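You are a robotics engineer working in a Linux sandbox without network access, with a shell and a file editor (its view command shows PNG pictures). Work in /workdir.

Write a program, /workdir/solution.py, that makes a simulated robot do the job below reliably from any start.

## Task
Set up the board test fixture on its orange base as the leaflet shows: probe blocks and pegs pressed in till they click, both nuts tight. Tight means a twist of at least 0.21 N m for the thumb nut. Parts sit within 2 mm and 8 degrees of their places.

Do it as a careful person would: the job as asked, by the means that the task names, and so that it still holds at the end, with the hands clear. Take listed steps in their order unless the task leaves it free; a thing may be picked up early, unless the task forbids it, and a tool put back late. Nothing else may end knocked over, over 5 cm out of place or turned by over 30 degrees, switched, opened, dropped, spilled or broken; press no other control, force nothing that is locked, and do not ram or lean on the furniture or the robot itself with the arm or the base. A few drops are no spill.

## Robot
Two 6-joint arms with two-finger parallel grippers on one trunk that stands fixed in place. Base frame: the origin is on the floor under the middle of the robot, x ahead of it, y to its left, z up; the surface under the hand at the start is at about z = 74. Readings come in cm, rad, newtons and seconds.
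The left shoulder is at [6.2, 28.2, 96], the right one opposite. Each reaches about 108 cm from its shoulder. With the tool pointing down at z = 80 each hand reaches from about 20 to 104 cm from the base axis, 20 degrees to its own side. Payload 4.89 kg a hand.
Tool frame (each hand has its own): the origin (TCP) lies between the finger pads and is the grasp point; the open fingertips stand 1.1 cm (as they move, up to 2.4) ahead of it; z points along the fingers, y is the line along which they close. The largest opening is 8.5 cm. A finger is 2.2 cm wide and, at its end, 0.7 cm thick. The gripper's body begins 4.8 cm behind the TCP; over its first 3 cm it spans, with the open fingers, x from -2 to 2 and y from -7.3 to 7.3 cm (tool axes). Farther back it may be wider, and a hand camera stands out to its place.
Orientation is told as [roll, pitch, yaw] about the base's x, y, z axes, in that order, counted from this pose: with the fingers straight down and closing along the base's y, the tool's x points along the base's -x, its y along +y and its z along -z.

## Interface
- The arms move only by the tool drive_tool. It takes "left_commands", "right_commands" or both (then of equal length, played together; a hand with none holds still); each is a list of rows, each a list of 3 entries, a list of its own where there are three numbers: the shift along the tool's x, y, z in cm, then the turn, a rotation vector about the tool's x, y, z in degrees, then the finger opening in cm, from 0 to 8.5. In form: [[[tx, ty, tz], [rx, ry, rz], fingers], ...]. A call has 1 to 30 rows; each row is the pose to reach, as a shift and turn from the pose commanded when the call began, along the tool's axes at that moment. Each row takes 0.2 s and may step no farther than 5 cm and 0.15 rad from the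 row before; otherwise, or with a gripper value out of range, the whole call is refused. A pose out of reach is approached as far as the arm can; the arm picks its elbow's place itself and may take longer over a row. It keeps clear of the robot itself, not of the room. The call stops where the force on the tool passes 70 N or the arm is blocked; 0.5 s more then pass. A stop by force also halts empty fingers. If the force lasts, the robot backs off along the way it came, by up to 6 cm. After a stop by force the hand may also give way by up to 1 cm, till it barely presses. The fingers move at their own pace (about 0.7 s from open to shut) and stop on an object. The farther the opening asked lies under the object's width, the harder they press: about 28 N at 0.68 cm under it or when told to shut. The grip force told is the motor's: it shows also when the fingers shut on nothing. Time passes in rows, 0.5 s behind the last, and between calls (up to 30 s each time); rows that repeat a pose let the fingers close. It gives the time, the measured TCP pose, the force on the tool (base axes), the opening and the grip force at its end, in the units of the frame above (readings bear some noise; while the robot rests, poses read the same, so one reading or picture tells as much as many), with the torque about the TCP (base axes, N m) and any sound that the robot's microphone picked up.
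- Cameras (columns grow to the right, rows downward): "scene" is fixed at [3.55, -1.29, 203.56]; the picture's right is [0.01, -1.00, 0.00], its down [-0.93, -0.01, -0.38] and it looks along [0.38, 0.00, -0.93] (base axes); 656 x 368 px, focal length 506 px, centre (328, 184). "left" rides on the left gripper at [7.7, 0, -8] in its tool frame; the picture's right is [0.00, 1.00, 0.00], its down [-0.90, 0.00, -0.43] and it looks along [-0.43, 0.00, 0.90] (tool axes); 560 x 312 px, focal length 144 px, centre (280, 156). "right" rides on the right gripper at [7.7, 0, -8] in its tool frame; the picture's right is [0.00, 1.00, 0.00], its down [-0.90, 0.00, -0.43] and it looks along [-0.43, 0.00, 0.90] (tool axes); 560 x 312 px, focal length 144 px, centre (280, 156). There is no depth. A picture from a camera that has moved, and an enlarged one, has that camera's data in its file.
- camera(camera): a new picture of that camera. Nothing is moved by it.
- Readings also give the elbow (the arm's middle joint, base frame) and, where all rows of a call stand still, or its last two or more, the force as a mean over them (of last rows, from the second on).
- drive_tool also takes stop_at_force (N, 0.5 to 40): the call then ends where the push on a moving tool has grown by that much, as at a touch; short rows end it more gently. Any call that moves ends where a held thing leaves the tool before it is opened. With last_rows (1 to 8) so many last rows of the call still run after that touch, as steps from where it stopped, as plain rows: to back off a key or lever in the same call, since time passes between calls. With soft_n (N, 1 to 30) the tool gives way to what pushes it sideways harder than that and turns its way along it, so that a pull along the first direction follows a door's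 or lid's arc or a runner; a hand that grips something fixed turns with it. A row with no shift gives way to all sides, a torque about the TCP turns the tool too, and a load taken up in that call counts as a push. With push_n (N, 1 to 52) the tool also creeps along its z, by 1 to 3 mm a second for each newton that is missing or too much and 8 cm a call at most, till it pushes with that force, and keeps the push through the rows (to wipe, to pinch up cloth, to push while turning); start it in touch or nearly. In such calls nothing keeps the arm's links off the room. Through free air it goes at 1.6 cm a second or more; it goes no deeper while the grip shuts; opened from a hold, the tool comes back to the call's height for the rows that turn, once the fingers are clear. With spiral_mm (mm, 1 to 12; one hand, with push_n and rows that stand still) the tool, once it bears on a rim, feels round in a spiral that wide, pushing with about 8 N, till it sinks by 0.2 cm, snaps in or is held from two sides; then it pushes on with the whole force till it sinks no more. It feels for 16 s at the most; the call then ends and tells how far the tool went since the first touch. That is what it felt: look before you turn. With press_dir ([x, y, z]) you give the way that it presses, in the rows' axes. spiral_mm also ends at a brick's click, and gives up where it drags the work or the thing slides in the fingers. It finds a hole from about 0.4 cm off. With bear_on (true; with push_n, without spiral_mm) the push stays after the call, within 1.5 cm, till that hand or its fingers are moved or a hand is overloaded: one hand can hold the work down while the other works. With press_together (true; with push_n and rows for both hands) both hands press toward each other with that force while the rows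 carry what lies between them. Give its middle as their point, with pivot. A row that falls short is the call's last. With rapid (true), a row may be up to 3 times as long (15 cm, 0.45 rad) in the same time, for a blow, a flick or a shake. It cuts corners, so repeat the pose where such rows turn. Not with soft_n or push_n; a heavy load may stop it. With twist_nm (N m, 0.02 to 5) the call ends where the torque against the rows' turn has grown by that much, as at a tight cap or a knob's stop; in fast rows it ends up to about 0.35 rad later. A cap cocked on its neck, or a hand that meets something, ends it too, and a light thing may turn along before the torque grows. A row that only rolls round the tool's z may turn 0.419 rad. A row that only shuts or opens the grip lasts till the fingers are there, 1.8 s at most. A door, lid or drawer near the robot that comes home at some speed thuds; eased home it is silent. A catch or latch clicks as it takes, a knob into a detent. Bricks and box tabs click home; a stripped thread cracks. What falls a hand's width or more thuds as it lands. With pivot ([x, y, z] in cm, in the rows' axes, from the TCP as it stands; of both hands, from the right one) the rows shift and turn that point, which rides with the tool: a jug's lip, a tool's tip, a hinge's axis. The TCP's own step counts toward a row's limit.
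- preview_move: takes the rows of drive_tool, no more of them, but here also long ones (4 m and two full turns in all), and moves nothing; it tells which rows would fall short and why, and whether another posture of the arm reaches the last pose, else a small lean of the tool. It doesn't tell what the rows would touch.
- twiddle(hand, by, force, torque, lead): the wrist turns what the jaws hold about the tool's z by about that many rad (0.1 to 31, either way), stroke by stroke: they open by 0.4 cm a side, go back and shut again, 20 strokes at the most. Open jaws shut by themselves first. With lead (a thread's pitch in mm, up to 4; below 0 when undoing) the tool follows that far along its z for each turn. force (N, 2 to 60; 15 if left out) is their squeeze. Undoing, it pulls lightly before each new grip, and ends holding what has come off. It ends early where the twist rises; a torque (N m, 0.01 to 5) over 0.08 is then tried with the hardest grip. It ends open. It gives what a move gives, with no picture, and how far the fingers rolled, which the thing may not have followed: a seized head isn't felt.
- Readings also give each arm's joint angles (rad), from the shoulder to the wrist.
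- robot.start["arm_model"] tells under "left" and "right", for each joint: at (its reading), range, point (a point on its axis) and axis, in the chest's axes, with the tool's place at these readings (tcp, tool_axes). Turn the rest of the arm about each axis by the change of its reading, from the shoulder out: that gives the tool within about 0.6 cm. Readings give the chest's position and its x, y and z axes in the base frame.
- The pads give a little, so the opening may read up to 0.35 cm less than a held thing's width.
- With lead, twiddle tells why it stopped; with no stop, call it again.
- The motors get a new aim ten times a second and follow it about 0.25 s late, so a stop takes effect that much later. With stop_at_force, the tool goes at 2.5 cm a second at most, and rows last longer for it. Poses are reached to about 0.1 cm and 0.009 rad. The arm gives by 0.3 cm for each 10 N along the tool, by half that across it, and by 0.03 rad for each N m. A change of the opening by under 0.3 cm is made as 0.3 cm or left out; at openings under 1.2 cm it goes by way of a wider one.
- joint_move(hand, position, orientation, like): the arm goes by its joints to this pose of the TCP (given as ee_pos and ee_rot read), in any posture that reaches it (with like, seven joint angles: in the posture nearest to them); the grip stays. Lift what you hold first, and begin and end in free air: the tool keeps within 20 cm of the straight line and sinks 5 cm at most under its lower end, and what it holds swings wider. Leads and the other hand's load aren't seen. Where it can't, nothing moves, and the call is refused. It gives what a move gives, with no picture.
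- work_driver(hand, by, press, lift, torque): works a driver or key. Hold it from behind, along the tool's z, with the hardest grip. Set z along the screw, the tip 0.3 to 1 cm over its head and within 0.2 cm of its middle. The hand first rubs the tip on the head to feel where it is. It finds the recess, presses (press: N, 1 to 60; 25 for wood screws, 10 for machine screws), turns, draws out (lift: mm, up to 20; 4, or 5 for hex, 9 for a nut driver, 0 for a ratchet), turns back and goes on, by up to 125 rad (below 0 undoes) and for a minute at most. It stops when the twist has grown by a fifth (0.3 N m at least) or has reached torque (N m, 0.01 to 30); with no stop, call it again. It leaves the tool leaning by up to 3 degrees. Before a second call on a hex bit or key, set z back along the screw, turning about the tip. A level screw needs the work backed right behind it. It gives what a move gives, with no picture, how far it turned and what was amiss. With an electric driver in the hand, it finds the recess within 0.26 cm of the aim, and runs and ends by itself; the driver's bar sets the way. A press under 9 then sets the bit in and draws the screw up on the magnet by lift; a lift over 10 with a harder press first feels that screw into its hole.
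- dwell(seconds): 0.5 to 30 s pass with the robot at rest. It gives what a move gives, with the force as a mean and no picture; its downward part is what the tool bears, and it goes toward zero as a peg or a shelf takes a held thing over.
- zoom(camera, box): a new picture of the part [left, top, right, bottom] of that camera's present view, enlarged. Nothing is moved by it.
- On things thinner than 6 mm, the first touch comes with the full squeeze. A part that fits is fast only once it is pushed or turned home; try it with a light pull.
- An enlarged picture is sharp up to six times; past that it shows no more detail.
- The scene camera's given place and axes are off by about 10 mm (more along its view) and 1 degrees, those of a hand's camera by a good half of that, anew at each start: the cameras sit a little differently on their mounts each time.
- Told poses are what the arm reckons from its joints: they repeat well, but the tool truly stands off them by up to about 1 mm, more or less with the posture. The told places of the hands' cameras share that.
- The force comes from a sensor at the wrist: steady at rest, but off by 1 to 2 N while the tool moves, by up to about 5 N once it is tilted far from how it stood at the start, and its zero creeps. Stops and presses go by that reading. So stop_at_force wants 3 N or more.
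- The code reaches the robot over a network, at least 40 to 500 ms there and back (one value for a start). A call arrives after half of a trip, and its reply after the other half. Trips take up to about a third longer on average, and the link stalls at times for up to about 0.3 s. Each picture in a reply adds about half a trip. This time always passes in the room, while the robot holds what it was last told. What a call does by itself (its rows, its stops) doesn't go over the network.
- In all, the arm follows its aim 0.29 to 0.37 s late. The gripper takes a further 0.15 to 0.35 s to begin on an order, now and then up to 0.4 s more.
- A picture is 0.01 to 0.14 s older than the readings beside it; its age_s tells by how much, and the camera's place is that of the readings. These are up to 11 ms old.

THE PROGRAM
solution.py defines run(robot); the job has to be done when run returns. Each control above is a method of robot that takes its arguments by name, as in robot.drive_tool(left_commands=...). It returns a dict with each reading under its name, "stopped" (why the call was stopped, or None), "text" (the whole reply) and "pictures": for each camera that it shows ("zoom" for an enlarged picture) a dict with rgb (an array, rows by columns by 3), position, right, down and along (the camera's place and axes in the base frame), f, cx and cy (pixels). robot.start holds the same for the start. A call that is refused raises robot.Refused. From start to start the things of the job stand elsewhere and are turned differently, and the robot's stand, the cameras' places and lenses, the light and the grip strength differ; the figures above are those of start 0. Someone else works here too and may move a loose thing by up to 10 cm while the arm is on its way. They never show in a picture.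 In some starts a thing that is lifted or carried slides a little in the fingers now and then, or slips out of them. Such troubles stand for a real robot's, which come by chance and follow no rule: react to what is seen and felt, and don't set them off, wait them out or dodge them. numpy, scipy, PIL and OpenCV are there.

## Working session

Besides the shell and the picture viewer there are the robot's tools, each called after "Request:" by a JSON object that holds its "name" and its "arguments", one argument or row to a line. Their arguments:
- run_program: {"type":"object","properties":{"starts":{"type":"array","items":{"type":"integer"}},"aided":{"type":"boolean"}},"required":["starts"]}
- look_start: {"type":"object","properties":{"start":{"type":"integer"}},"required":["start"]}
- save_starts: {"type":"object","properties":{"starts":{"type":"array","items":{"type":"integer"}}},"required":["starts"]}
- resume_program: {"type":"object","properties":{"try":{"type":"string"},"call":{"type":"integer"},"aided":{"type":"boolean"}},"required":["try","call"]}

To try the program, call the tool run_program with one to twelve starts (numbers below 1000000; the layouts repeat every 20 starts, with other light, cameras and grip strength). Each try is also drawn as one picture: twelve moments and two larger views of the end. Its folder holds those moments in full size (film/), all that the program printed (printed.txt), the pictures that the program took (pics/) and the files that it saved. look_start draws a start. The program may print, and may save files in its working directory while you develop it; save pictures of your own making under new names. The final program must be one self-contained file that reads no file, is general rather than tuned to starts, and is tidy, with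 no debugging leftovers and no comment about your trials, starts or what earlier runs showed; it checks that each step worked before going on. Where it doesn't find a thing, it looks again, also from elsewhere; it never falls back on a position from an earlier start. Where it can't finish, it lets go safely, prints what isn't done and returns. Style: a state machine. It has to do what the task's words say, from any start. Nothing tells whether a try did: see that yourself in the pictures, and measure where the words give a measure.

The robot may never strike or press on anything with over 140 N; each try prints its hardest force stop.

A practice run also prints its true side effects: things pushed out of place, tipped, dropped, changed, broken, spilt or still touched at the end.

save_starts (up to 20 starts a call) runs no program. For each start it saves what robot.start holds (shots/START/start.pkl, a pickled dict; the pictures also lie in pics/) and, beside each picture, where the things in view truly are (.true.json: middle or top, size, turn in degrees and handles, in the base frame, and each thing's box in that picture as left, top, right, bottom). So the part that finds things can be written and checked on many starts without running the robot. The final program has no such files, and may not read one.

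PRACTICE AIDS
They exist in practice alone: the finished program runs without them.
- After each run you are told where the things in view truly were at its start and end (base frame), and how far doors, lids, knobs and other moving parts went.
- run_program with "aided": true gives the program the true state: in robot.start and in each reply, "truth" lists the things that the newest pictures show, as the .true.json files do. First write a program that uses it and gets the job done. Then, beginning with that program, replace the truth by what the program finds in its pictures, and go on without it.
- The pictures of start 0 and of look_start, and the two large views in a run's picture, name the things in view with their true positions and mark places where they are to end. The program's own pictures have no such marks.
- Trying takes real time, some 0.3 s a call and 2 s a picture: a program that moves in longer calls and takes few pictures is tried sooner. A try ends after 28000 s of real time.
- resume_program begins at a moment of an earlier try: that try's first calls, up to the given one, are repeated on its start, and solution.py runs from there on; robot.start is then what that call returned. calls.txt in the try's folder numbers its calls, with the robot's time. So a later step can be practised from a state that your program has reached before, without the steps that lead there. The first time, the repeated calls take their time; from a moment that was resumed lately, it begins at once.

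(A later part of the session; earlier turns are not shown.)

```bash
cd /workdir && ls && wc -l src/*.py
```

```text
ana.py
build.py
cal004.pkl
crop.py
data
data.py
dbg.py
dev.py
drops.sh
e1.py
e2.py
e70.py
e71.py
e72.py
e73.py
e74.py
e75.py
e76.py
e80.py
e81.py
e82.py
e83.py
e84.py
e85.py
e86.py
e87.py
e88.py
edit.py
explib.py
held.py
hook.py
hook_drop.py
lib.py
lint.py
log.txt
meas.py
mont.py
p41.sh
p60.py
p61.py
pics
runs
sh.py
shots
show.py
solution.py
src
src_bak6
src_bak7
src_bak8
src_bak9
start0
story.sh
summ.sh
t1.py
t10.py
t11.py
t12.py
t13.py
t14.py
t15.py
t16.py
t17.py
t18.py
t19.py
t2.py
t20.py
t21.py
t22.py
t23.py
t24.py
t25.py
t26.py
t27.py
t3.py
t30.py
t31.py
t4.py
t40.py
t41.py
t42.py
t43.py
t44.py
t45.py
t46.py
t5.py
t50.py
t51.py
t52.py
t53.py
t54.py
t55.py
t56.py
t57.py
t58.py
t6.py
t60.py
t61.py
t62.py
t63.py
t64.py
t65.py
t66.py
t67.py
t68.py
t69.py
t7.py
t70.py
t71.py
t72.py
t73.py
t74.py
t75.py
t76.py
t77.py
t78.py
t79.py
t8.py
t80.py
t81.py
t82.py
t83.py
t84.py
t85.py
t86.py
t87.py
t88.py
t89.py
t9.py
t90.py
t91.py
t92.py
t93.py
t94.py
t95.py
t96.py
two.sh
v
x1.py
x10.py
x2.py
x3.py
x4.py
x5.py
x6.py
x7.py
x8.py
x9.py
   186 src/00_head.py
   216 src/10_parts.py
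   214 src/20_vision.py
   261 src/30_find.py
   309 src/35_bench.py
   229 src/40_arm.py
   206 src/45_plan.py
   535 src/50_job.py
  2156 total
```

```bash
cd /workdir && cat src/50_job.py
```

```text
# ---------------------------------------------------------------- the job

class Step:
    """One part to fit: its place on the base, the level that the fingers must stay over, and how it goes in."""

    def __init__(self, kind, place, floor, entry, push, slack=0.0):
        self.kind, self.place, self.floor = kind, pose(place), floor
        self.entry, self.push, self.slack = entry, push, slack
        self.clicks = kind is PEG_KIND or kind.shape is BLOCK
        self.placed = False  # whether a part may already be in the place
        self.clicked, self.tight, self.failures, self.relays, self.presses = False, False, 0, 0, 0


def leaflet_steps():
    bridge_top = SLEEVE_LENGTH + BRIDGE_THICK
    return ([Step(BLOCK_KINDS[colour], (x, y, 0), 0, 0.9, 18) for colour, (x, y) in SLOTS.items()]
            + [Step(POST_KIND, (x, y, 0), 0, 1.15, 8, 0.4) for x, y in POST_HOLES]
            + [Step(BOARD_KIND, (0, 0, POST_HEIGHT + BOARD_THICK), 0, 0.9, 5)]
            + [Step(SLEEVE_KIND, (x, y, SLEEVE_LENGTH), 0, STUD_TOP, 6) for x, y in STUDS]
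            + [Step(BRIDGE_KIND, (0, 0, bridge_top), 0, STUD_TOP - SLEEVE_LENGTH, 8)]
            + [Step(NUT_KIND, (x, y, bridge_top + NUT_THICK + THREAD), bridge_top, 1.2, 5, 0.3) for x, y in STUDS]
            + [Step(PEG_KIND, (x, y, bridge_top + 1.4), bridge_top, 3.6, 5, 2.0) for x, y in PEG_HOLES])


THREAD = 0.6  # how far a nut runs down its thread
RUN_DOWN = [(12.0, 0.24)] * 4 + [(5.0, 0.24)] + [(3.0, 0.215)] * 2  # turns, each with the twist (N m) that ends it
FIRM_TWIST = 0.3
STUCK = 9.0  # a pull (N) that is more than any part weighs
# The hand's yaw, roll and pitch for each view of the base that calibrates its camera.
CIRCLE = ((0, 0, 0.3), (1.3, 0.2, 0), (0.6, 0, -0.25), (-0.6, 0.3, 0), (-1.3, -0.25, 0), (0, 0, 0))
# The cameras' places from the base, and the hands' height, for one survey after another.
GRIDS = (((-23, -10, 4), (31, 11, -11, -31), 99), ((-26, -15, -4, 7), (24, 2, -18, -38), 98),
         ((-29, -19, -8, 2), (36, 16, -5, -25), 98))
MOST_FAILURES, MOST_MISHAPS, MOST_STATES = 7, 25, 400
State = enum.Enum("State", "CALIBRATE SURVEY CHOOSE LOCATE PICK CARRY SEAT TIGHTEN PRESS CHECK RECOVER SET_DOWN "
                           "FINISH DONE")


class Job:
    """The state machine. Each state is the method of its name and gives the next state."""

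    def __init__(self, robot):
        self.robot, self.arms = robot, [Arm(robot, "left"), Arm(robot, "right")]
        self.arm, self.bench, self.steps = self.arms[0], None, leaflet_steps()
        self.grip, self.seat_aim, self.placing, self.left_at = None, None, None, None
        self.surveys, self.mishaps, self.bad_grips = 0, 0, []

    def run(self, state=State.CALIBRATE):
        for count in range(MOST_STATES + 4):
            failed = state is not State.RECOVER and any(step.failures > MOST_FAILURES for step in self.steps)
            if (failed or self.mishaps > MOST_MISHAPS or count >= MOST_STATES) and state is not State.SET_DOWN:
                state = State.FINISH
            try:
                state = getattr(self, state.name.lower())()
            except Exception as trouble:  # whatever it is, the robot has to back off and let go safely
                self.tell(f"{state.name.lower()}: {trouble}")
                state = self.after_trouble(state)
            if state is State.DONE:
                break
        for step in self.steps:
            print(f"Not done: the {step.kind.name} at {step.place[:2, 3].round(1)} on the base.")

    def after_trouble(self, state):
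        self.mishaps += 1
        if state in (State.LOCATE, State.PICK):
            self.bad_grips.append(self.grip.tool)
        return State.DONE if state is State.FINISH else State.RECOVER

    def after_failure(self, state):
        self.step.failures += 1
        return state

    def tell(self, text):
        print(text)

    @property
    def step(self):
        return self.steps[0]

    # moving about

    def planner(self, but=None, bold=False, finished=False):
        """A planner for the bench as it is, or with the fixture finished; a bold one doesn't mind low clutter."""
        obstacles = self.bench.obstacles(but, bold) + [SUPERSTRUCTURE.moved(self.bench.base)] * finished
        return Planner(obstacles, -0.15 if bold else 0.05)

    def hand_and_load(self, opening=None):
        arm = self.arm
        balls = [hand_balls(round(arm.width, 1)), hand_balls(round(arm.width if opening is None else opening, 1))]
        return np.vstack(balls + ([arm.load.balls()] if arm.load else []))

    def travel(self, goal, opening=None, beside=()):
        """Takes the working hand up, across and down to a pose; beside are further things in the way."""
        planner = self.planner()
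        planner.obstacles += [solid for thing in beside for solid in thing.solids]
        way = planner.route(self.arm, self.arm.aim, goal, self.hand_and_load(opening))
        if way is None:
            raise Trouble("there is no clear way")
        self.arm.go(*way, opening=opening)

    def rise(self, arm, z):
        goal = shifted(arm.aim, max(0.0, z - arm.aim[2, 3]) * UP)
        while goal[2, 3] > arm.aim[2, 3] + 0.5 and arm.posture(goal) is None:
            goal = shifted(goal, -UP)
        if goal[2, 3] > arm.aim[2, 3] + 0.5:
            arm.go(goal)

    def take_arm(self, arm):
        """Makes an arm the working one, with the other out of the way."""
        for other in self.arms:
            if other is not arm and gap(other.T, other.parking) > 2:
                self.arm = other
                self.travel(other.parking)
        self.arm = arm

    def glance(self, span, yaw, aside, distance=21.0, but=None, unlike=()):
        """A picture of some points from above and a little to one side, from elsewhere than the unlike views."""
        arm, middle = self.arm, span.mean(0)
        planner, balls = self.planner(), self.hand_and_load()
        screens = [solid for solid in self.bench.solids(but) if but is not None and solid.reach > 3]
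        for leans in ([(0, 0)], [(0.4, 0), (-0.4, 0), (0, 0.4), (0, -0.4)]):
            options = []
            for lean, turned, side, further in itertools.product(leans, (0, 0.8, -0.8, 1.6, -1.6), (aside, -aside, 0),
                                                                 (0, 4, 9)):
                R = hand_turn(yaw + turned, lean)
                T = shifted(arm.viewpoint(middle, R, distance + further), side * R[:, 1])
                if planner.ease(arm, T) > 0 and clearance(carry_balls(T, balls), planner.obstacles + [TABLE]) > 1.5:
                    eye = arm.camera_at(T)[:3, 3]
                    hidden = np.any([solid.hides(span, eye) for solid in screens], 0).mean()
                    cost = abs(turned) + 0.7 * (side == 0) + 0.1 * further + 3 * hidden + 0.01 * gap(T, arm.T)
                    options.append((cost + 3 * sum(norm((eye - view.eye)[:2]) < 6 for view in unlike), T))
            for _, T in sorted(options, key=lambda one: one[0])[:6]:
                way = planner.route(arm, arm.aim, T, balls)
                if way:
                    arm.go(*way)
                    return arm.look(span)
        raise Trouble("there is no place to look from")

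    # finding the fixture and the parts

    def calibrate(self):
        """Finds the base, and learns from it how each hand's camera sits."""
        base = None
        for x, y in ((54, 22), (44, 30), (62, 16), (54, 22)):
            go_together({arm: pose((x, -y * arm.inward, 103), hand_turn(0)) for arm in self.arms})
            for arm in self.arms:
                for spot in colour_spots(arm.look(), "orange", TABLE_Z + BASE_HEIGHT, 90, 450):
                    base = base if base is not None else find_base(arm.look(around(spot, 11)), TABLE_Z)
            for arm, other in (self.arms, self.arms[::-1]):
                if base is not None and not arm.lens.base_views:
                    base = self.circle_base(arm, other, base)
            if base is not None:
                self.bench = Bench(base)
                return State.SURVEY
        self.tell("The fixture's base was not found.")
        return State.FINISH

    def circle_base(self, arm, other, base):
        """Calibrates one arm's camera by views from all round the base; gives the base's pose, or None."""
        views, arm.lens.offset = [], np.eye(4)
        for yaw, roll, pitch in CIRCLE:
            R = hand_turn(yaw * arm.inward, (roll * arm.inward, pitch))
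            go_together({arm: arm.within_reach(arm.viewpoint(base[:3, 3], R, 25)), other: other.parking})
            views.append(arm.look(Thing(BASE_KIND, base).top(0.5)))
        base = calibrate(views, base)
        arm.lens.base_views = views if base is not None else []
        return base

    def survey(self):
        """Looks over the bench with both cameras, from other places each time, and takes stock."""
        xs, ys, z = GRIDS[self.surveys % len(GRIDS)]
        x0, y0 = self.bench.base[:2, 3]
        if self.surveys:
            self.travel(self.arm.parking)
        for arm in self.arms:
            self.rise(arm, z)
        views = []
        for k, x in [(1, x) for x in xs] + [(0, x) for x in xs[::-1]]:
            go_together({arm: arm.within_reach(pose((x0 + x + 7.7, y0 + y, z), hand_turn(0)))
                         for arm, y in zip(self.arms, ys[k::2])})
            views += [arm.look(carry(arm.camera_at(arm.T), [(-0.95, -0.8, 1), (0.95, 0.25, 1)])) for arm in self.arms]
        if not self.surveys:
            for lens in (arm.lens for arm in self.arms):
                own = [view for view in views if view.lens is lens]
                calibrate(lens.base_views + own, self.bench.base)
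                balance(own, self.bench.base)
        self.surveys += 1
        held, counts = self.arm.load, collections.Counter(step.kind for step in self.steps)
        self.bench.take_stock(views, counts - collections.Counter([held.kind] if held else []))
        return State.CARRY if held else State.CHOOSE

    # choosing a part and a grip

    def final_seat(self):
        step, bench = self.step, self.bench
        T = bench.base @ step.place
        if step.kind is PEG_KIND:
            bridge = next(part for part in bench.fitted if part.kind is BRIDGE_KIND)
            T = bench.base @ bridge.T @ shifted(step.place, -bridge.T[2, 3] * UP)
        return Seat(T, bench.base[2, 3] + step.floor, step.entry, step.slack, True)

    def tray_seats(self, thing):
        """The tray's empty places in which a part that lies can be stood up."""
        others = [other.middle for other in self.bench.loose if other.kind is not TRAY_KIND]
        return [Seat(T, T[2, 3], self.step.entry, 0.6) for T in self.bench.sockets(thing.kind)
                if lies(thing.kind, thing.T) and all(norm((other - T[:3, 3])[:2]) > 2 for other in others)]

    def open_seats(self, thing):
        """Places on the bare bench where a part can be laid so that it is well gripped and fitted next."""
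        kind, now, later = thing.kind, self.planner(thing), self.planner(thing, finished=True)

        def handy(goal):
            laid = Thing(kind, goal)
            picks = [grip for grip in later.picks(laid, self.arms, angles(50, 15))
                     if grip.room > 0.4 and grip.cost < 1.8]
            return picks and (kind is not self.step.kind
                              or now.transfers(picks[:4], [self.final_seat()] + self.tray_seats(laid)))

        spots = [np.r_[spot, TABLE_Z] for spot in self.bench.free_spots]
        spots = [spot for spot in spots if clearance(np.r_[spot, 4.0][None], later.obstacles) > 0]
        spots.sort(key=lambda spot: norm(spot - thing.middle) + norm(spot - self.bench.base[:3, 3]))
        seats = []
        for rest in [rest @ twin for rest, _ in kind.rests for twin in kind.twins if (rest @ twin)[2, 2] > -0.5]:
            goals = (flat(*spot, yaw) @ centred(kind, rest) for spot in spots[:90:5] for yaw in angles(360, 45))
            seats += [Seat(goal, TABLE_Z, 0.0, 0.3) for goal in itertools.islice(filter(handy, goals), 10)]
        return seats

    def plan(self, things, arms):
        """The best grip on one of the things, with its seat: the final one if it can be, else one on the way."""
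        due = things[0].kind is self.step.kind
        sorts = [functools.cache(seats)
                 for seats in (lambda _: [self.final_seat()] * due, self.tray_seats, self.open_seats)]
        for least_room in (ENOUGH, 0.05, -0.15)[:1 + due + (due and self.step.failures > 0)]:
            planners = [self.planner(thing, bold=least_room < 0) for thing in things]
            picks = [[grip for grip in planner.picks(thing, arms)
                      if grip.room >= least_room and (least_room < 0 or self.times_failed(grip) < 2)]
                     for planner, thing in zip(planners, things)]
            for grip in itertools.chain(*picks):
                grip.cost += 4 * max(0.0, SURE - grip.thing.score) + 2 * self.times_failed(grip)
            for seats in sorts:
                plans = [planner.first_with_route(planner.transfers(some, seats(some[0].thing)))
                         for planner, some in zip(planners, picks) if some]
                if any(plans):
                    _, self.grip, self.seat_aim = min(filter(None, plans), key=lambda one: one[0])
                    return True
        return False

    def times_failed(self, grip):
        return sum(gap(tool, grip.tool) < 1.5 and norm((tool - grip.tool)[:3, :3]) < 0.6 for tool in self.bad_grips)

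    def hemmed_in(self, thing):
        """Whether the finished fixture would leave too little room to take a part where it lies."""
        bench = self.bench
        staying = [solid for other in bench.loose if other.kind in (TRAY_KIND, PLATE_KIND) for solid in other.solids]
        staying += moved(BASE.solids + [SUPERSTRUCTURE], bench.base) + bench.tall + bench.low
        return not Planner(staying, ENOUGH + 0.1).picks(thing, self.arms)

    def rank(self, thing):
        """Parts that lie on the fixture are taken first, and doubtful ones last."""
        on_base = (np.abs(carry(inverse(self.bench.base), thing.middle)[:2]) < BASE.solids[0].half[:2]).all()
        return 2 if thing.score < SURE else 0 if on_base else 1

    def choose(self):
        """Chooses the part to move next. A peg that the fixture would hem in is moved out of the way in time."""
        if not self.steps:
            return State.FINISH
        if self.step.placed:
            return State.CHECK
        things = self.bench.all_of(self.step.kind)
        if self.step.kind in (SLEEVE_KIND, BRIDGE_KIND) and self.step.failures < 3:
            for thing in self.bench.all_of(PEG_KIND):
                if self.hemmed_in(thing) and self.plan([thing], self.arms):
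                    return State.LOCATE
        for _, some in itertools.groupby(sorted(things, key=self.rank), self.rank):
            if self.plan(list(some), self.arms):
                return State.LOCATE
        self.tell(f"No {self.step.kind.name} is {'within reach' if things else 'in sight'}; looking again.")
        self.bench.refuted += [(thing.kind, thing.middle) for thing in things if self.step.failures]
        return self.after_failure(State.SURVEY)

    def locate(self):
        """Looks at the part from two sides, and ends with the open fingers lined up behind their grip."""
        thing, views = self.grip.thing, []
        self.take_arm(self.grip.arm)
        for _ in range(2):
            views.append(self.glance(thing.span(1.5), hand_yaw(self.grip.tool), 7, but=thing, unlike=views))
            there = self.bench.refit(thing, views)
            if there and thing.score > SURE:
                break
        for _ in range(3):
            if not there:
                self.tell(f"The {thing.kind.name} is not where it was seen; looking again.")
                self.bench.refuted.append((thing.kind, thing.middle))
                return self.after_failure(State.SURVEY)
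            if not self.plan([thing], [self.arm]):
                break
            self.travel(self.grip.tool @ raised(-HOVER), self.grip.opening)
            views.append(self.arm.look(thing.span(0.7)))
            before, planned = thing.T, self.grip.tool
            there = self.bench.refit(thing, views)
            self.grip.follow(thing.T @ inverse(before))
            if there and gap(planned, self.grip.tool) < 0.6 and norm((planned - self.grip.tool)[:3, :3]) < 0.2:
                return State.PICK
        return self.after_failure(State.CHOOSE)

    # moving a part

    def pick(self):
        """Shuts the fingers on the part, feels that they have it, and lifts it."""
        arm, grip, name = self.arm, self.grip, self.grip.thing.kind.name
        arm.settle(grip.tool @ raised(-HOVER + 0.5))
        if arm.drive(arm.path([grip.tool], 0.1), stop_at_force=8):
            raise Trouble(f"the fingers met something on their way to the {name}")
        arm.settle(grip.tool)
        arm.grip(0)
        if abs(arm.width - grip.width) > 0.4:
            raise Trouble(f"the fingers missed the {name}")
        arm.load = grip.load()
        arm.load.T[[0, 2], 3] += (inverse(arm.T) @ grip.tool)[[0, 2], 3]
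        self.draw_up()
        self.bench.lift(grip.thing)
        return State.CARRY

    def draw_up(self):
        """Lifts the held part slowly. Out of its place it is levelled on the way, and let go again if it is stuck."""
        arm, start, goals = self.arm, self.arm.aim, []
        part = start @ arm.load.T
        if self.step.placed and tilt_of(part) < rad(15):
            seat = self.final_seat()
            z = max(part[2, 3], seat.T[2, 3] + seat.entry)
            level = pose((*part[:2, 3], z), turn_onto(part[:3, 2], UP) @ part[:3, :3])
            goals = arm.between(start, level @ inverse(arm.load.T), 0.2)
        for goal in goals + [shifted(([start] + goals)[-1], LIFT * UP)]:
            arm.go(goal, speed=0.08)
            if arm.force[2] < -STUCK:
                arm.drive(arm.path([start], 0.08), stop_at_force=30)
                self.let_go()
                raise Trouble(f"the {self.grip.thing.kind.name} is stuck")
        self.step.placed = False

    def carry(self):
        """Looks at the seat with the part in hand, and lines the part up over it."""
        arm, bench, seat = self.arm, self.bench, self.seat_aim
        self.take_arm(arm)
        if seat.final:
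            yaw = hand_yaw(self.best_placing(seat)[2])
            large = arm.load.kind in (BOARD_KIND, BRIDGE_KIND)
            view = self.glance(Thing(BASE_KIND, bench.base).top(0.8), yaw, 11 if large else 5, 24)
            if not bench.follow_fixture([view], 1.0):
                self.tell("The fixture is not where it was seen; looking again.")
                return self.after_failure(State.SURVEY)
            seat = self.final_seat()
        self.placing = self.best_placing(seat)
        _, seat, tool, short = self.placing
        self.step.placed = seat.final
        self.travel(shifted(tool, (max(seat.entry, short) + ABOVE) * UP))
        self.feel_load()
        return State.SEAT

    def best_placing(self, seat):
        arm = self.arm
        for bold in (False, True):
            for placing in self.planner(bold=bold).placings(arm, arm.aim, arm.load, self.grip.width, [seat]):
                return placing
        raise Trouble(f"the {arm.load.kind.name} can't be brought to its place")

    def feel_load(self):
        if self.arm.width < self.grip.width - 0.4:
            raise Trouble(f"the {self.arm.load.kind.name} is no longer in the fingers")

    def seat(self):
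        """Lowers the part into its seat, feeling round for it where it bears on the rim."""
        arm, step = self.arm, self.step
        _, seat, tool, short = self.placing
        home, rim = tool[2, 3] + short, tool[2, 3] + max(seat.entry, short)
        to_click, clicks = seat.final and step.clicks and not short, arm.clicks
        arm.settle(shifted(tool, (rim + 0.6 - tool[2, 3]) * UP))
        for _ in range(4):
            arm.lower(home - 0.1, (rim, home), 7)
            self.feel_load()
            before = arm.T[2, 3]
            if not seat.entry or (before < home + 0.25 and not to_click) or arm.clicks > clicks:
                break
            if short and before < rim - 0.5:
                arm.lower(home, (rim, home), 12)
                break
            arm.feel_round(step.push if seat.final else 8)
            self.feel_load()
            if arm.clicks > clicks or (before - arm.T[2, 3] < 0.1 and before < rim - 0.3):
                break
            if angle_between(arm.T[:3, 2], tool[:3, 2]) > 0.025:
                square = pose(carry(arm.T, arm.load.middle) - tool[:3, :3] @ arm.load.middle, tool[:3, :3])
                arm.drive(arm.path([square], 0.2), stop_at_force=7)
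        else:
            raise Trouble(f"the {step.kind.name} doesn't go into its place")
        step.clicked, self.left_at = arm.clicks > clicks, arm.T @ arm.load.T
        if step.kind is NUT_KIND and seat.final:
            if self.grip.tilt:
                self.let_go()
            return State.TIGHTEN
        self.let_go()
        if not seat.final:
            self.bench.loose.append(Thing(self.grip.thing.kind, seat.T))
            step.relays += 1
            return State.CHOOSE if step.relays < 4 else self.after_failure(State.CHOOSE)
        return State.PRESS if step.clicks and not step.clicked else State.CHECK

    def let_go(self):
        arm = self.arm
        arm.drive([arm.T])
        arm.grip(self.grip.width + 0.9)
        arm.load = None
        arm.go(arm.aim @ raised(-HOVER), speed=0.3)

    def tighten(self):
        """Runs the nut down its thread till the wrist feels it grow tight, and then tries for a firmer twist."""
        arm, step, square = self.arm, self.step, self.arm.T
        if arm.load is None:
            square = self.tool_over(self.left_at[:3, 3] + NUT_KIND.grip_z * UP, angles(360, 15), 4.0)
            self.travel(square @ raised(-HOVER), 4.0)
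            arm.settle(square, 0.2)
        arm.load = None
        step.tight = any(self.turn_nut(square, by, twist, 15)
                         and (self.turn_nut(square, 1.5, FIRM_TWIST, 60) or self.turn_nut(square, 1.5, twist, 60))
                         for by, twist in RUN_DOWN)
        arm.go(shifted(arm.aim, HOVER * UP), speed=0.3)
        return State.CHECK

    def turn_nut(self, square, by, twist, squeeze):
        """Turns the nut on and sets the hand square over it again; tells whether the twist was reached."""
        arm, deepest = self.arm, self.final_seat().T[2, 3] - THREAD + NUT_KIND.grip_z
        arm.twiddle(by=by, lead=1.0, torque=twist, force=squeeze)
        reached = "twist" in (arm.reply["stopped"] or "")
        arm.settle(pose((*square[:2, 3], max(deepest, arm.T[2, 3])), square[:3, :3]))
        return reached

    def tool_over(self, point, yaws, opening):
        """The best of the poses at a point with the fingers down."""
        arm, planner = self.arm, self.planner()
        return min((pose(point, hand_turn(yaw)) for yaw in yaws),
                   key=lambda T: planner.strain(arm, T, 5) - 4 * planner.room(T, opening)
                   + 0.1 * abs(arm.unwound(T)[0] - arm.unwound(arm.T)[0]))

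    def press(self):
        """Presses the part home with the fingertips."""
        arm, step, seat = self.arm, self.step, self.final_seat()
        opening, top = (0.0, 0.0) if step.kind is PEG_KIND else (0.55, 1.8)
        yaws = yaw_of(seat.T) + (angles(360, 15) if step.kind is PEG_KIND else np.array([PI / 2, -PI / 2]))
        tool = self.tool_over(seat.T[:3, 3] + (top + fingertip(opening)) * UP, yaws, opening)
        proud = max(0.0, (self.left_at - seat.T)[2, 3])
        self.travel(shifted(tool, (proud + 1.8) * UP), opening, [Thing(step.kind, shifted(seat.T, proud * UP))])
        arm.settle(shifted(tool, (proud + 0.7) * UP))
        clicks = arm.clicks
        arm.lower(tool[2, 3] - 0.75, (tool[2, 3],), 24)
        step.presses += 1
        step.clicked = arm.clicks > clicks or (step.presses > 1 and arm.T[2, 3] < tool[2, 3] + 0.1)
        arm.go(shifted(tool, HOVER * UP), speed=0.5)
        return State.CHECK

    def check(self):
        """Sees whether the part sits in its place, and what is to be done if it doesn't."""
        arm, step, bench = self.arm, self.step, self.bench
        place = shifted(self.final_seat().T, -THREAD * UP * (step.kind is NUT_KIND))
        thing, views, off = Thing(step.kind, place), [], None
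        self.take_arm(arm)
        if arm.opening < 1.0:
            arm.grip(3.0)
        if gap(arm.T, place) < 9:
            views.append(arm.look(thing.span(1.0)))
            off = bench.misfit(thing, views)
        if off is None or off > 0.2:
            thing = Thing(step.kind, place)
            views.append(self.glance(thing.span(1.5), hand_yaw(arm.T), 7, but=thing, unlike=views))
            off = bench.misfit(thing, views)
        if off is None:
            self.tell(f"The {step.kind.name} isn't in its place; looking for it.")
            step.placed = False
            return self.after_failure(State.SURVEY)
        if off < 0.3 and step.clicked == step.clicks and step.tight == (step.kind is NUT_KIND):
            bench.fitted.append(Thing(step.kind, inverse(bench.base) @ place))
            self.steps.pop(0)
            return State.CHOOSE
        self.tell(f"The {step.kind.name} isn't home yet.")
        self.left_at = thing.T
        if norm((thing.T - place)[:2, 3]) < 0.3 and (step.kind is NUT_KIND or step.clicks and step.presses < 3):
            return self.after_failure(State.PRESS if step.clicks else State.TIGHTEN)
        step.presses = 0
        bench.loose.append(thing)
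        return self.after_failure(State.LOCATE if self.plan([thing], self.arms) else State.SURVEY)

    # when a step fails, and at the end

    def recover(self):
        """Backs off; a part still in the fingers is tried again or laid down, and a lost one is looked for."""
        arm = self.arm
        if self.bench is None:
            return State.CALIBRATE if self.mishaps < 3 else State.FINISH
        arm.note(self.robot.dwell(seconds=1.0))
        arm.aim = arm.T
        if arm.load and arm.width > self.grip.width - 0.4:
            self.draw_up()
            self.rise(arm, self.bench.base[2, 3] + STUD_TOP + 8)
            return self.after_failure(State.SET_DOWN if self.step.failures % 2 else State.CARRY)
        arm.load = None
        arm.grip(max(arm.width, self.grip.opening if self.grip else 3.0))
        arm.drive(arm.path([arm.aim @ raised(-HOVER)], 0.3))
        arm.aim = arm.T
        return self.after_failure(State.CHECK if self.step.placed else State.SURVEY)

    def set_down(self):
        """Lays a part that can't be fitted as it is held on a bare spot of the bench."""
        arm, planner, balls = self.arm, self.planner(finished=True), self.hand_and_load()
        low = TABLE_Z + arm.aim[2, 3] - lowest(arm.aim, balls)
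        goals = [pose((*spot, low + 1.5), arm.aim[:3, :3]) for spot in self.bench.free_spots]
        goals.sort(key=lambda T: gap(T, arm.T))
        routes = (planner.route(arm, arm.aim, T, balls) for T in goals
                  if planner.ease(arm, T) > 0.2 and clearance(carry_balls(T, balls), planner.obstacles) > 3)
        if not arm.drive(arm.path(next(filter(None, routes), [arm.aim]))):
            arm.lower(low - 0.1, (low,), 5)
        self.let_go()
        return State.SURVEY

    def finish(self):
        """Takes both hands, empty, clear of the bench."""
        if self.arm.load:
            return State.SET_DOWN
        for arm in self.arms:
            self.rise(arm, 100)
        go_together({arm: arm.parking for arm in self.arms})
        return State.DONE


def run(robot):
    Job(robot).run()
```

```bash
cd /workdir && cat src/45_plan.py
```

```text
# ---------------------------------------------------------------- planning

ENOUGH, AMPLE = 0.22, 0.6  # clearances: one that will do, and one beyond which more is no better
HOVER = 3.6  # how far behind the grip the hand stops to look
LIFT = 1.6  # how far a part is drawn up slowly
ABOVE = 0.8  # how far over its seat a part is lined up


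class Seat:
    """Where a part goes. The part meets it at entry above its place, and may be let go slack above it."""

    def __init__(self, T, floor, entry=0.0, slack=0.0, final=False):
        self.T, self.floor, self.entry, self.slack, self.final = T, floor, entry, slack, final


class Grip:
    """A way to take a thing that rests at T: G is the tool's pose in the thing's frame."""

    def __init__(self, thing, T, G, width, tilt):
        self.thing, self.T, self.G, self.width, self.tilt = thing, T, G, width, tilt
        self.tool = T @ G
        self.arm, self.opening, self.room, self.cost = None, None, 0.0, 0.0

    def load(self):
        return Thing(self.thing.kind, inverse(self.G))

    def follow(self, change):
        """Goes along with a change of the thing's pose."""
        self.T, self.tool = change @ self.T, change @ self.tool


def lies(kind, T):
    return kind.is_small and tilt_of(T) > rad(25 if kind.shape is BLOCK else 35)


def righting_grips(nut):
    """Slanting grips on a nut that lies upside down, by which it can be stood on its rim."""
    for spin, (roll, side), tilt in itertools.product(angles(360, 15), ((0, 1), (PI, -1)), (rad(120), rad(135))):
        R = turn_z(roll) @ FINGERS_DOWN @ turn((0, side * tilt, 0))
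        edge = -np.sign(R[0, 0]) * R[:, 0]
        corner = np.array([max(0.0, -2.2 * edge[0] - 1.25), 0, -0.13])
        yield Grip(nut, nut.T @ flat(0, 0, 0, spin), pose(corner + 1.1 * edge - fingertip(2.8) * R[:, 2], R), 2.8, tilt)


def corner_grips(thing, T):
    """Slanting grips with a corner of the pads, by which a thing that lies can be stood up."""
    kind = thing.kind
    for (roll, width, depth), side, tilt in itertools.product(kind.holds, (1, -1), angles(150, 15)[2:]):
        down = -side * heading(roll)
        R = turn_z(roll) @ FINGERS_DOWN @ turn((0, side * tilt, 0))
        if -T[2, :3] @ down > (0.98 if kind.is_round else 0.7) * math.sin(tilt_of(T)) and -T[2, :3] @ R[:, 2] > 0.45:
            edge = R[:, 0] * (1 if R[:, 0] @ down >= 0 else -1)
            slant, depth = max(abs(tilt - PI / 2), 0.01), depth - 0.12
            along = math.copysign(1, edge[2]) * min(1.1, depth / math.tan(2 * slant))
            for shift in (0, -0.7, 0.7) if slant < 0.1 else (0,):
                corner = depth * down + (kind.waist + along + shift) * UP
                yield Grip(thing, T, pose(corner - 1.1 * edge - fingertip(width) * R[:, 2], R), width, tilt)


def pinch_grips(thing, T):
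    """Grips from straight above on a thing that lies, for tight places."""
    spin = PI / 2 * round(math.atan2(T[2, 1], T[2, 0]) / (PI / 2))
    down = turn_onto(heading(spin), T[2, :3]) @ turn_z(spin) @ turn((0, -PI / 2, 0))
    for z, across, width, depth in thing.kind.pinches:
        for roll, shift in itertools.product((0, PI), (0, -0.4, 0.4, -0.75, 0.75)):
            R = down @ turn_z(across + roll)
            G = pose(z * UP + shift * R[:, 0] + (depth - fingertip(width)) * R[:, 2], R)
            yield Grip(thing, T, G, width, PI + abs(shift))


def grips(thing):
    """The grips that suit how a thing rests."""
    kind = thing.kind
    if kind is NUT_KIND and tilt_of(thing.T) > rad(145):
        yield from righting_grips(thing)
        return
    for T in [thing.T @ twin for twin in kind.twins if twin is not HALF_TURN]:
        if tilt_of(T) < rad(50):
            for roll, width, _ in kind.holds:
                yield Grip(thing, T, pose((0, 0, kind.grip_z), turn_z(roll) @ FINGERS_DOWN), width, 0.0)
        if lies(kind, T):
            T = T @ pose(R=turn_z(math.atan2(T[2, 1], T[2, 0]))) if kind.is_round else T
            yield from pinch_grips(thing, T)
            yield from corner_grips(thing, T)


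class Planner:
    """Finds grips, placings and routes that keep the hand and arm clear of what is on the bench."""

    def __init__(self, obstacles, least_room):
        self.obstacles, self.least_room, self.known = obstacles, least_room, {}

    def remembered(self, key, T, work):
        key = (key, np.round(T + 1e-4, 2).tobytes())
            self.known[key] = work()

    def room(self, T, *openings):
        """The hand's clearance at a pose; the table counts only where it is touched."""
        def work():
            balls = np.vstack([hand_balls(opening) for opening in openings])
            if lowest(T, balls) < TABLE_Z + 0.05:
                return -1.0
            return clearance(carry_balls(T, balls), self.obstacles, AMPLE)
        return self.remembered(openings, T, work)

    def ease(self, arm, T):
        """The room to the nearest joint limit, or less near an obstacle; below 0 where the arm can't be there."""
        def work():
            posture = arm.posture(T)
            if posture is None or clearance(posture[2], arm.keep_out, 0.5) < 0:
                return -1.0
            room = clearance(posture[2], self.obstacles + [TABLE], 4.0) - 0.5
            return -1.0 if room < 0 else min(posture[1] - 0.05, 0.1 * room)
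        return self.remembered(arm.side, T, work)

    def strain(self, arm, T, rise):
        """The cost of working at a pose and of rising from it; infinite where the arm can't."""
        ease = min(self.ease(arm, T), self.ease(arm, shifted(T, rise * UP)))
        return math.inf if ease < 0 else 2 * max(0.0, 0.35 - ease)

    def clear(self, poses, balls, margin):
        return all(lowest(T, balls) > TABLE_Z + margin
                   and clearance(carry_balls(T, balls), self.obstacles, margin) >= margin for T in poses)

    def route(self, arm, start, goal, balls):
        """Corners of the lowest clear way up, across and down; None if there is none.

        A stretched arm draws back as it rises. Failing all else, the way may begin where the arm is cramped.
        """
        way_out = None
        for z in max(start[2, 3], goal[2, 3]) + np.r_[0:9:1.0, 9:30:3.0]:
            ends = [arm.within_reach(shifted(T, (z - T[2, 3]) * UP)) for T in (start, goal)]
            poses = [ends[0]] + arm.between(*ends, speed=0.4)
            slants = [T for foot, end in zip((start, goal), ends) if norm((end - foot)[:2, 3]) > 0.1
                      for T in arm.between(foot, end, 0.2)]
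            if self.clear(poses, balls, 1.0) and self.clear(slants, balls, 0.3):
                way = [T for T, end in zip(ends, (start, goal)) if gap(T, end) > 0.05] + [goal]
                cramped = [self.ease(arm, T) < -0.03 for T in poses[::-2]]
                if not any(cramped):
                    return way
                if way_out is None and cramped == sorted(cramped) and not cramped[0] and self.ease(arm, start) < 0:
                    way_out = way
        return way_out

    def picks(self, thing, arms, tilts=None):
        """The grips that an arm can take, the best first; with tilts, only those at one of them."""
        found = []
        for grip in grips(thing):
            if tilts is not None and not np.isclose(grip.tilt, tilts).any():
                continue
            hover = grip.tool @ raised(-HOVER)
            for play in (2.2, 1.2, 0.8)[grip.width < 4:]:
                room = min(self.room(grip.tool, grip.width + play, grip.width), self.room(hover, grip.width + play))
                if room > AMPLE / 2:
                    break
            if room < self.least_room:
                continue
            for arm in arms:
                taken = copy.copy(grip)
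                taken.arm, taken.opening, taken.room = arm, grip.width + play, room
                taken.cost = (4 * (AMPLE - room) + 0.6 * (play < 1) + 0.3 * (grip.tool[2, 0] < -0.1)
                              + self.strain(arm, grip.tool, 9) + self.strain(arm, hover, 0)
                              + 0.005 * gap(arm.T, grip.tool)
                              + 0.1 * abs(arm.unwound(grip.tool)[0] - arm.unwound(arm.T)[0]))
                if taken.cost < math.inf:
                    found.append(taken)
        return sorted(found, key=lambda one: one.cost)

    def placings(self, arm, start, load, width, seats):
        """For a part held at load: cost, seat, the tool's pose with the part home, and how far short it stays."""
        kind, G = load.kind, inverse(load.T)
        ways = [pose(R=turn_z(a)) for a in angles(360, 15)] if kind.is_round else kind.twins
        fingers, found = hand_balls(width), []
        for seat in seats:
            for way in ways if tilt_of(seat.T) < 0.1 else [np.eye(4)]:
                tool = seat.T @ way @ G
                short = max(0.0, seat.floor + 0.12 - lowest(tool, fingers))
                low = shifted(tool, short * UP)
                if short <= seat.slack + 1e-6 and tool[2, 2] < -0.45:
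                    cost = max(self.strain(arm, low, seat.entry + 3), self.strain(arm, low @ raised(-HOVER), 3))
                    room = self.room(low, width, width + 0.8) if cost < math.inf else -1.0
                    if room > self.least_room:
                        cost += 4 * (AMPLE - room) + 0.1 * abs(arm.unwound(tool)[0] - arm.unwound(start)[0])
                        found.append((cost + 0.3 * (tool[2, 0] < -0.1), seat, tool, short))
        return sorted(found, key=lambda one: one[0])

    def transfers(self, picks, seats):
        """Each grip with its best placing, the cheapest first."""
        found = []
        for grip in picks:
            awkward = 1.5 * abs(grip.tilt - PI / 4) if grip.tilt else 0.0
            if len(found) < 6 or grip.cost + awkward < found[5][0]:
                for placing in self.placings(grip.arm, grip.tool, grip.load(), grip.width, seats)[:1]:
                    found = sorted(found + [(grip.cost + awkward + placing[0], grip, placing)], key=lambda one: one[0])
        return found

    def first_with_route(self, transfers):
        for cost, grip, (_, seat, tool, _) in transfers:
            balls = np.vstack([hand_balls(grip.width), grip.load().balls()])
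            if self.route(grip.arm, shifted(grip.tool, LIFT * UP), shifted(tool, (seat.entry + ABOVE) * UP), balls):
                return cost, grip, seat
        return None
```

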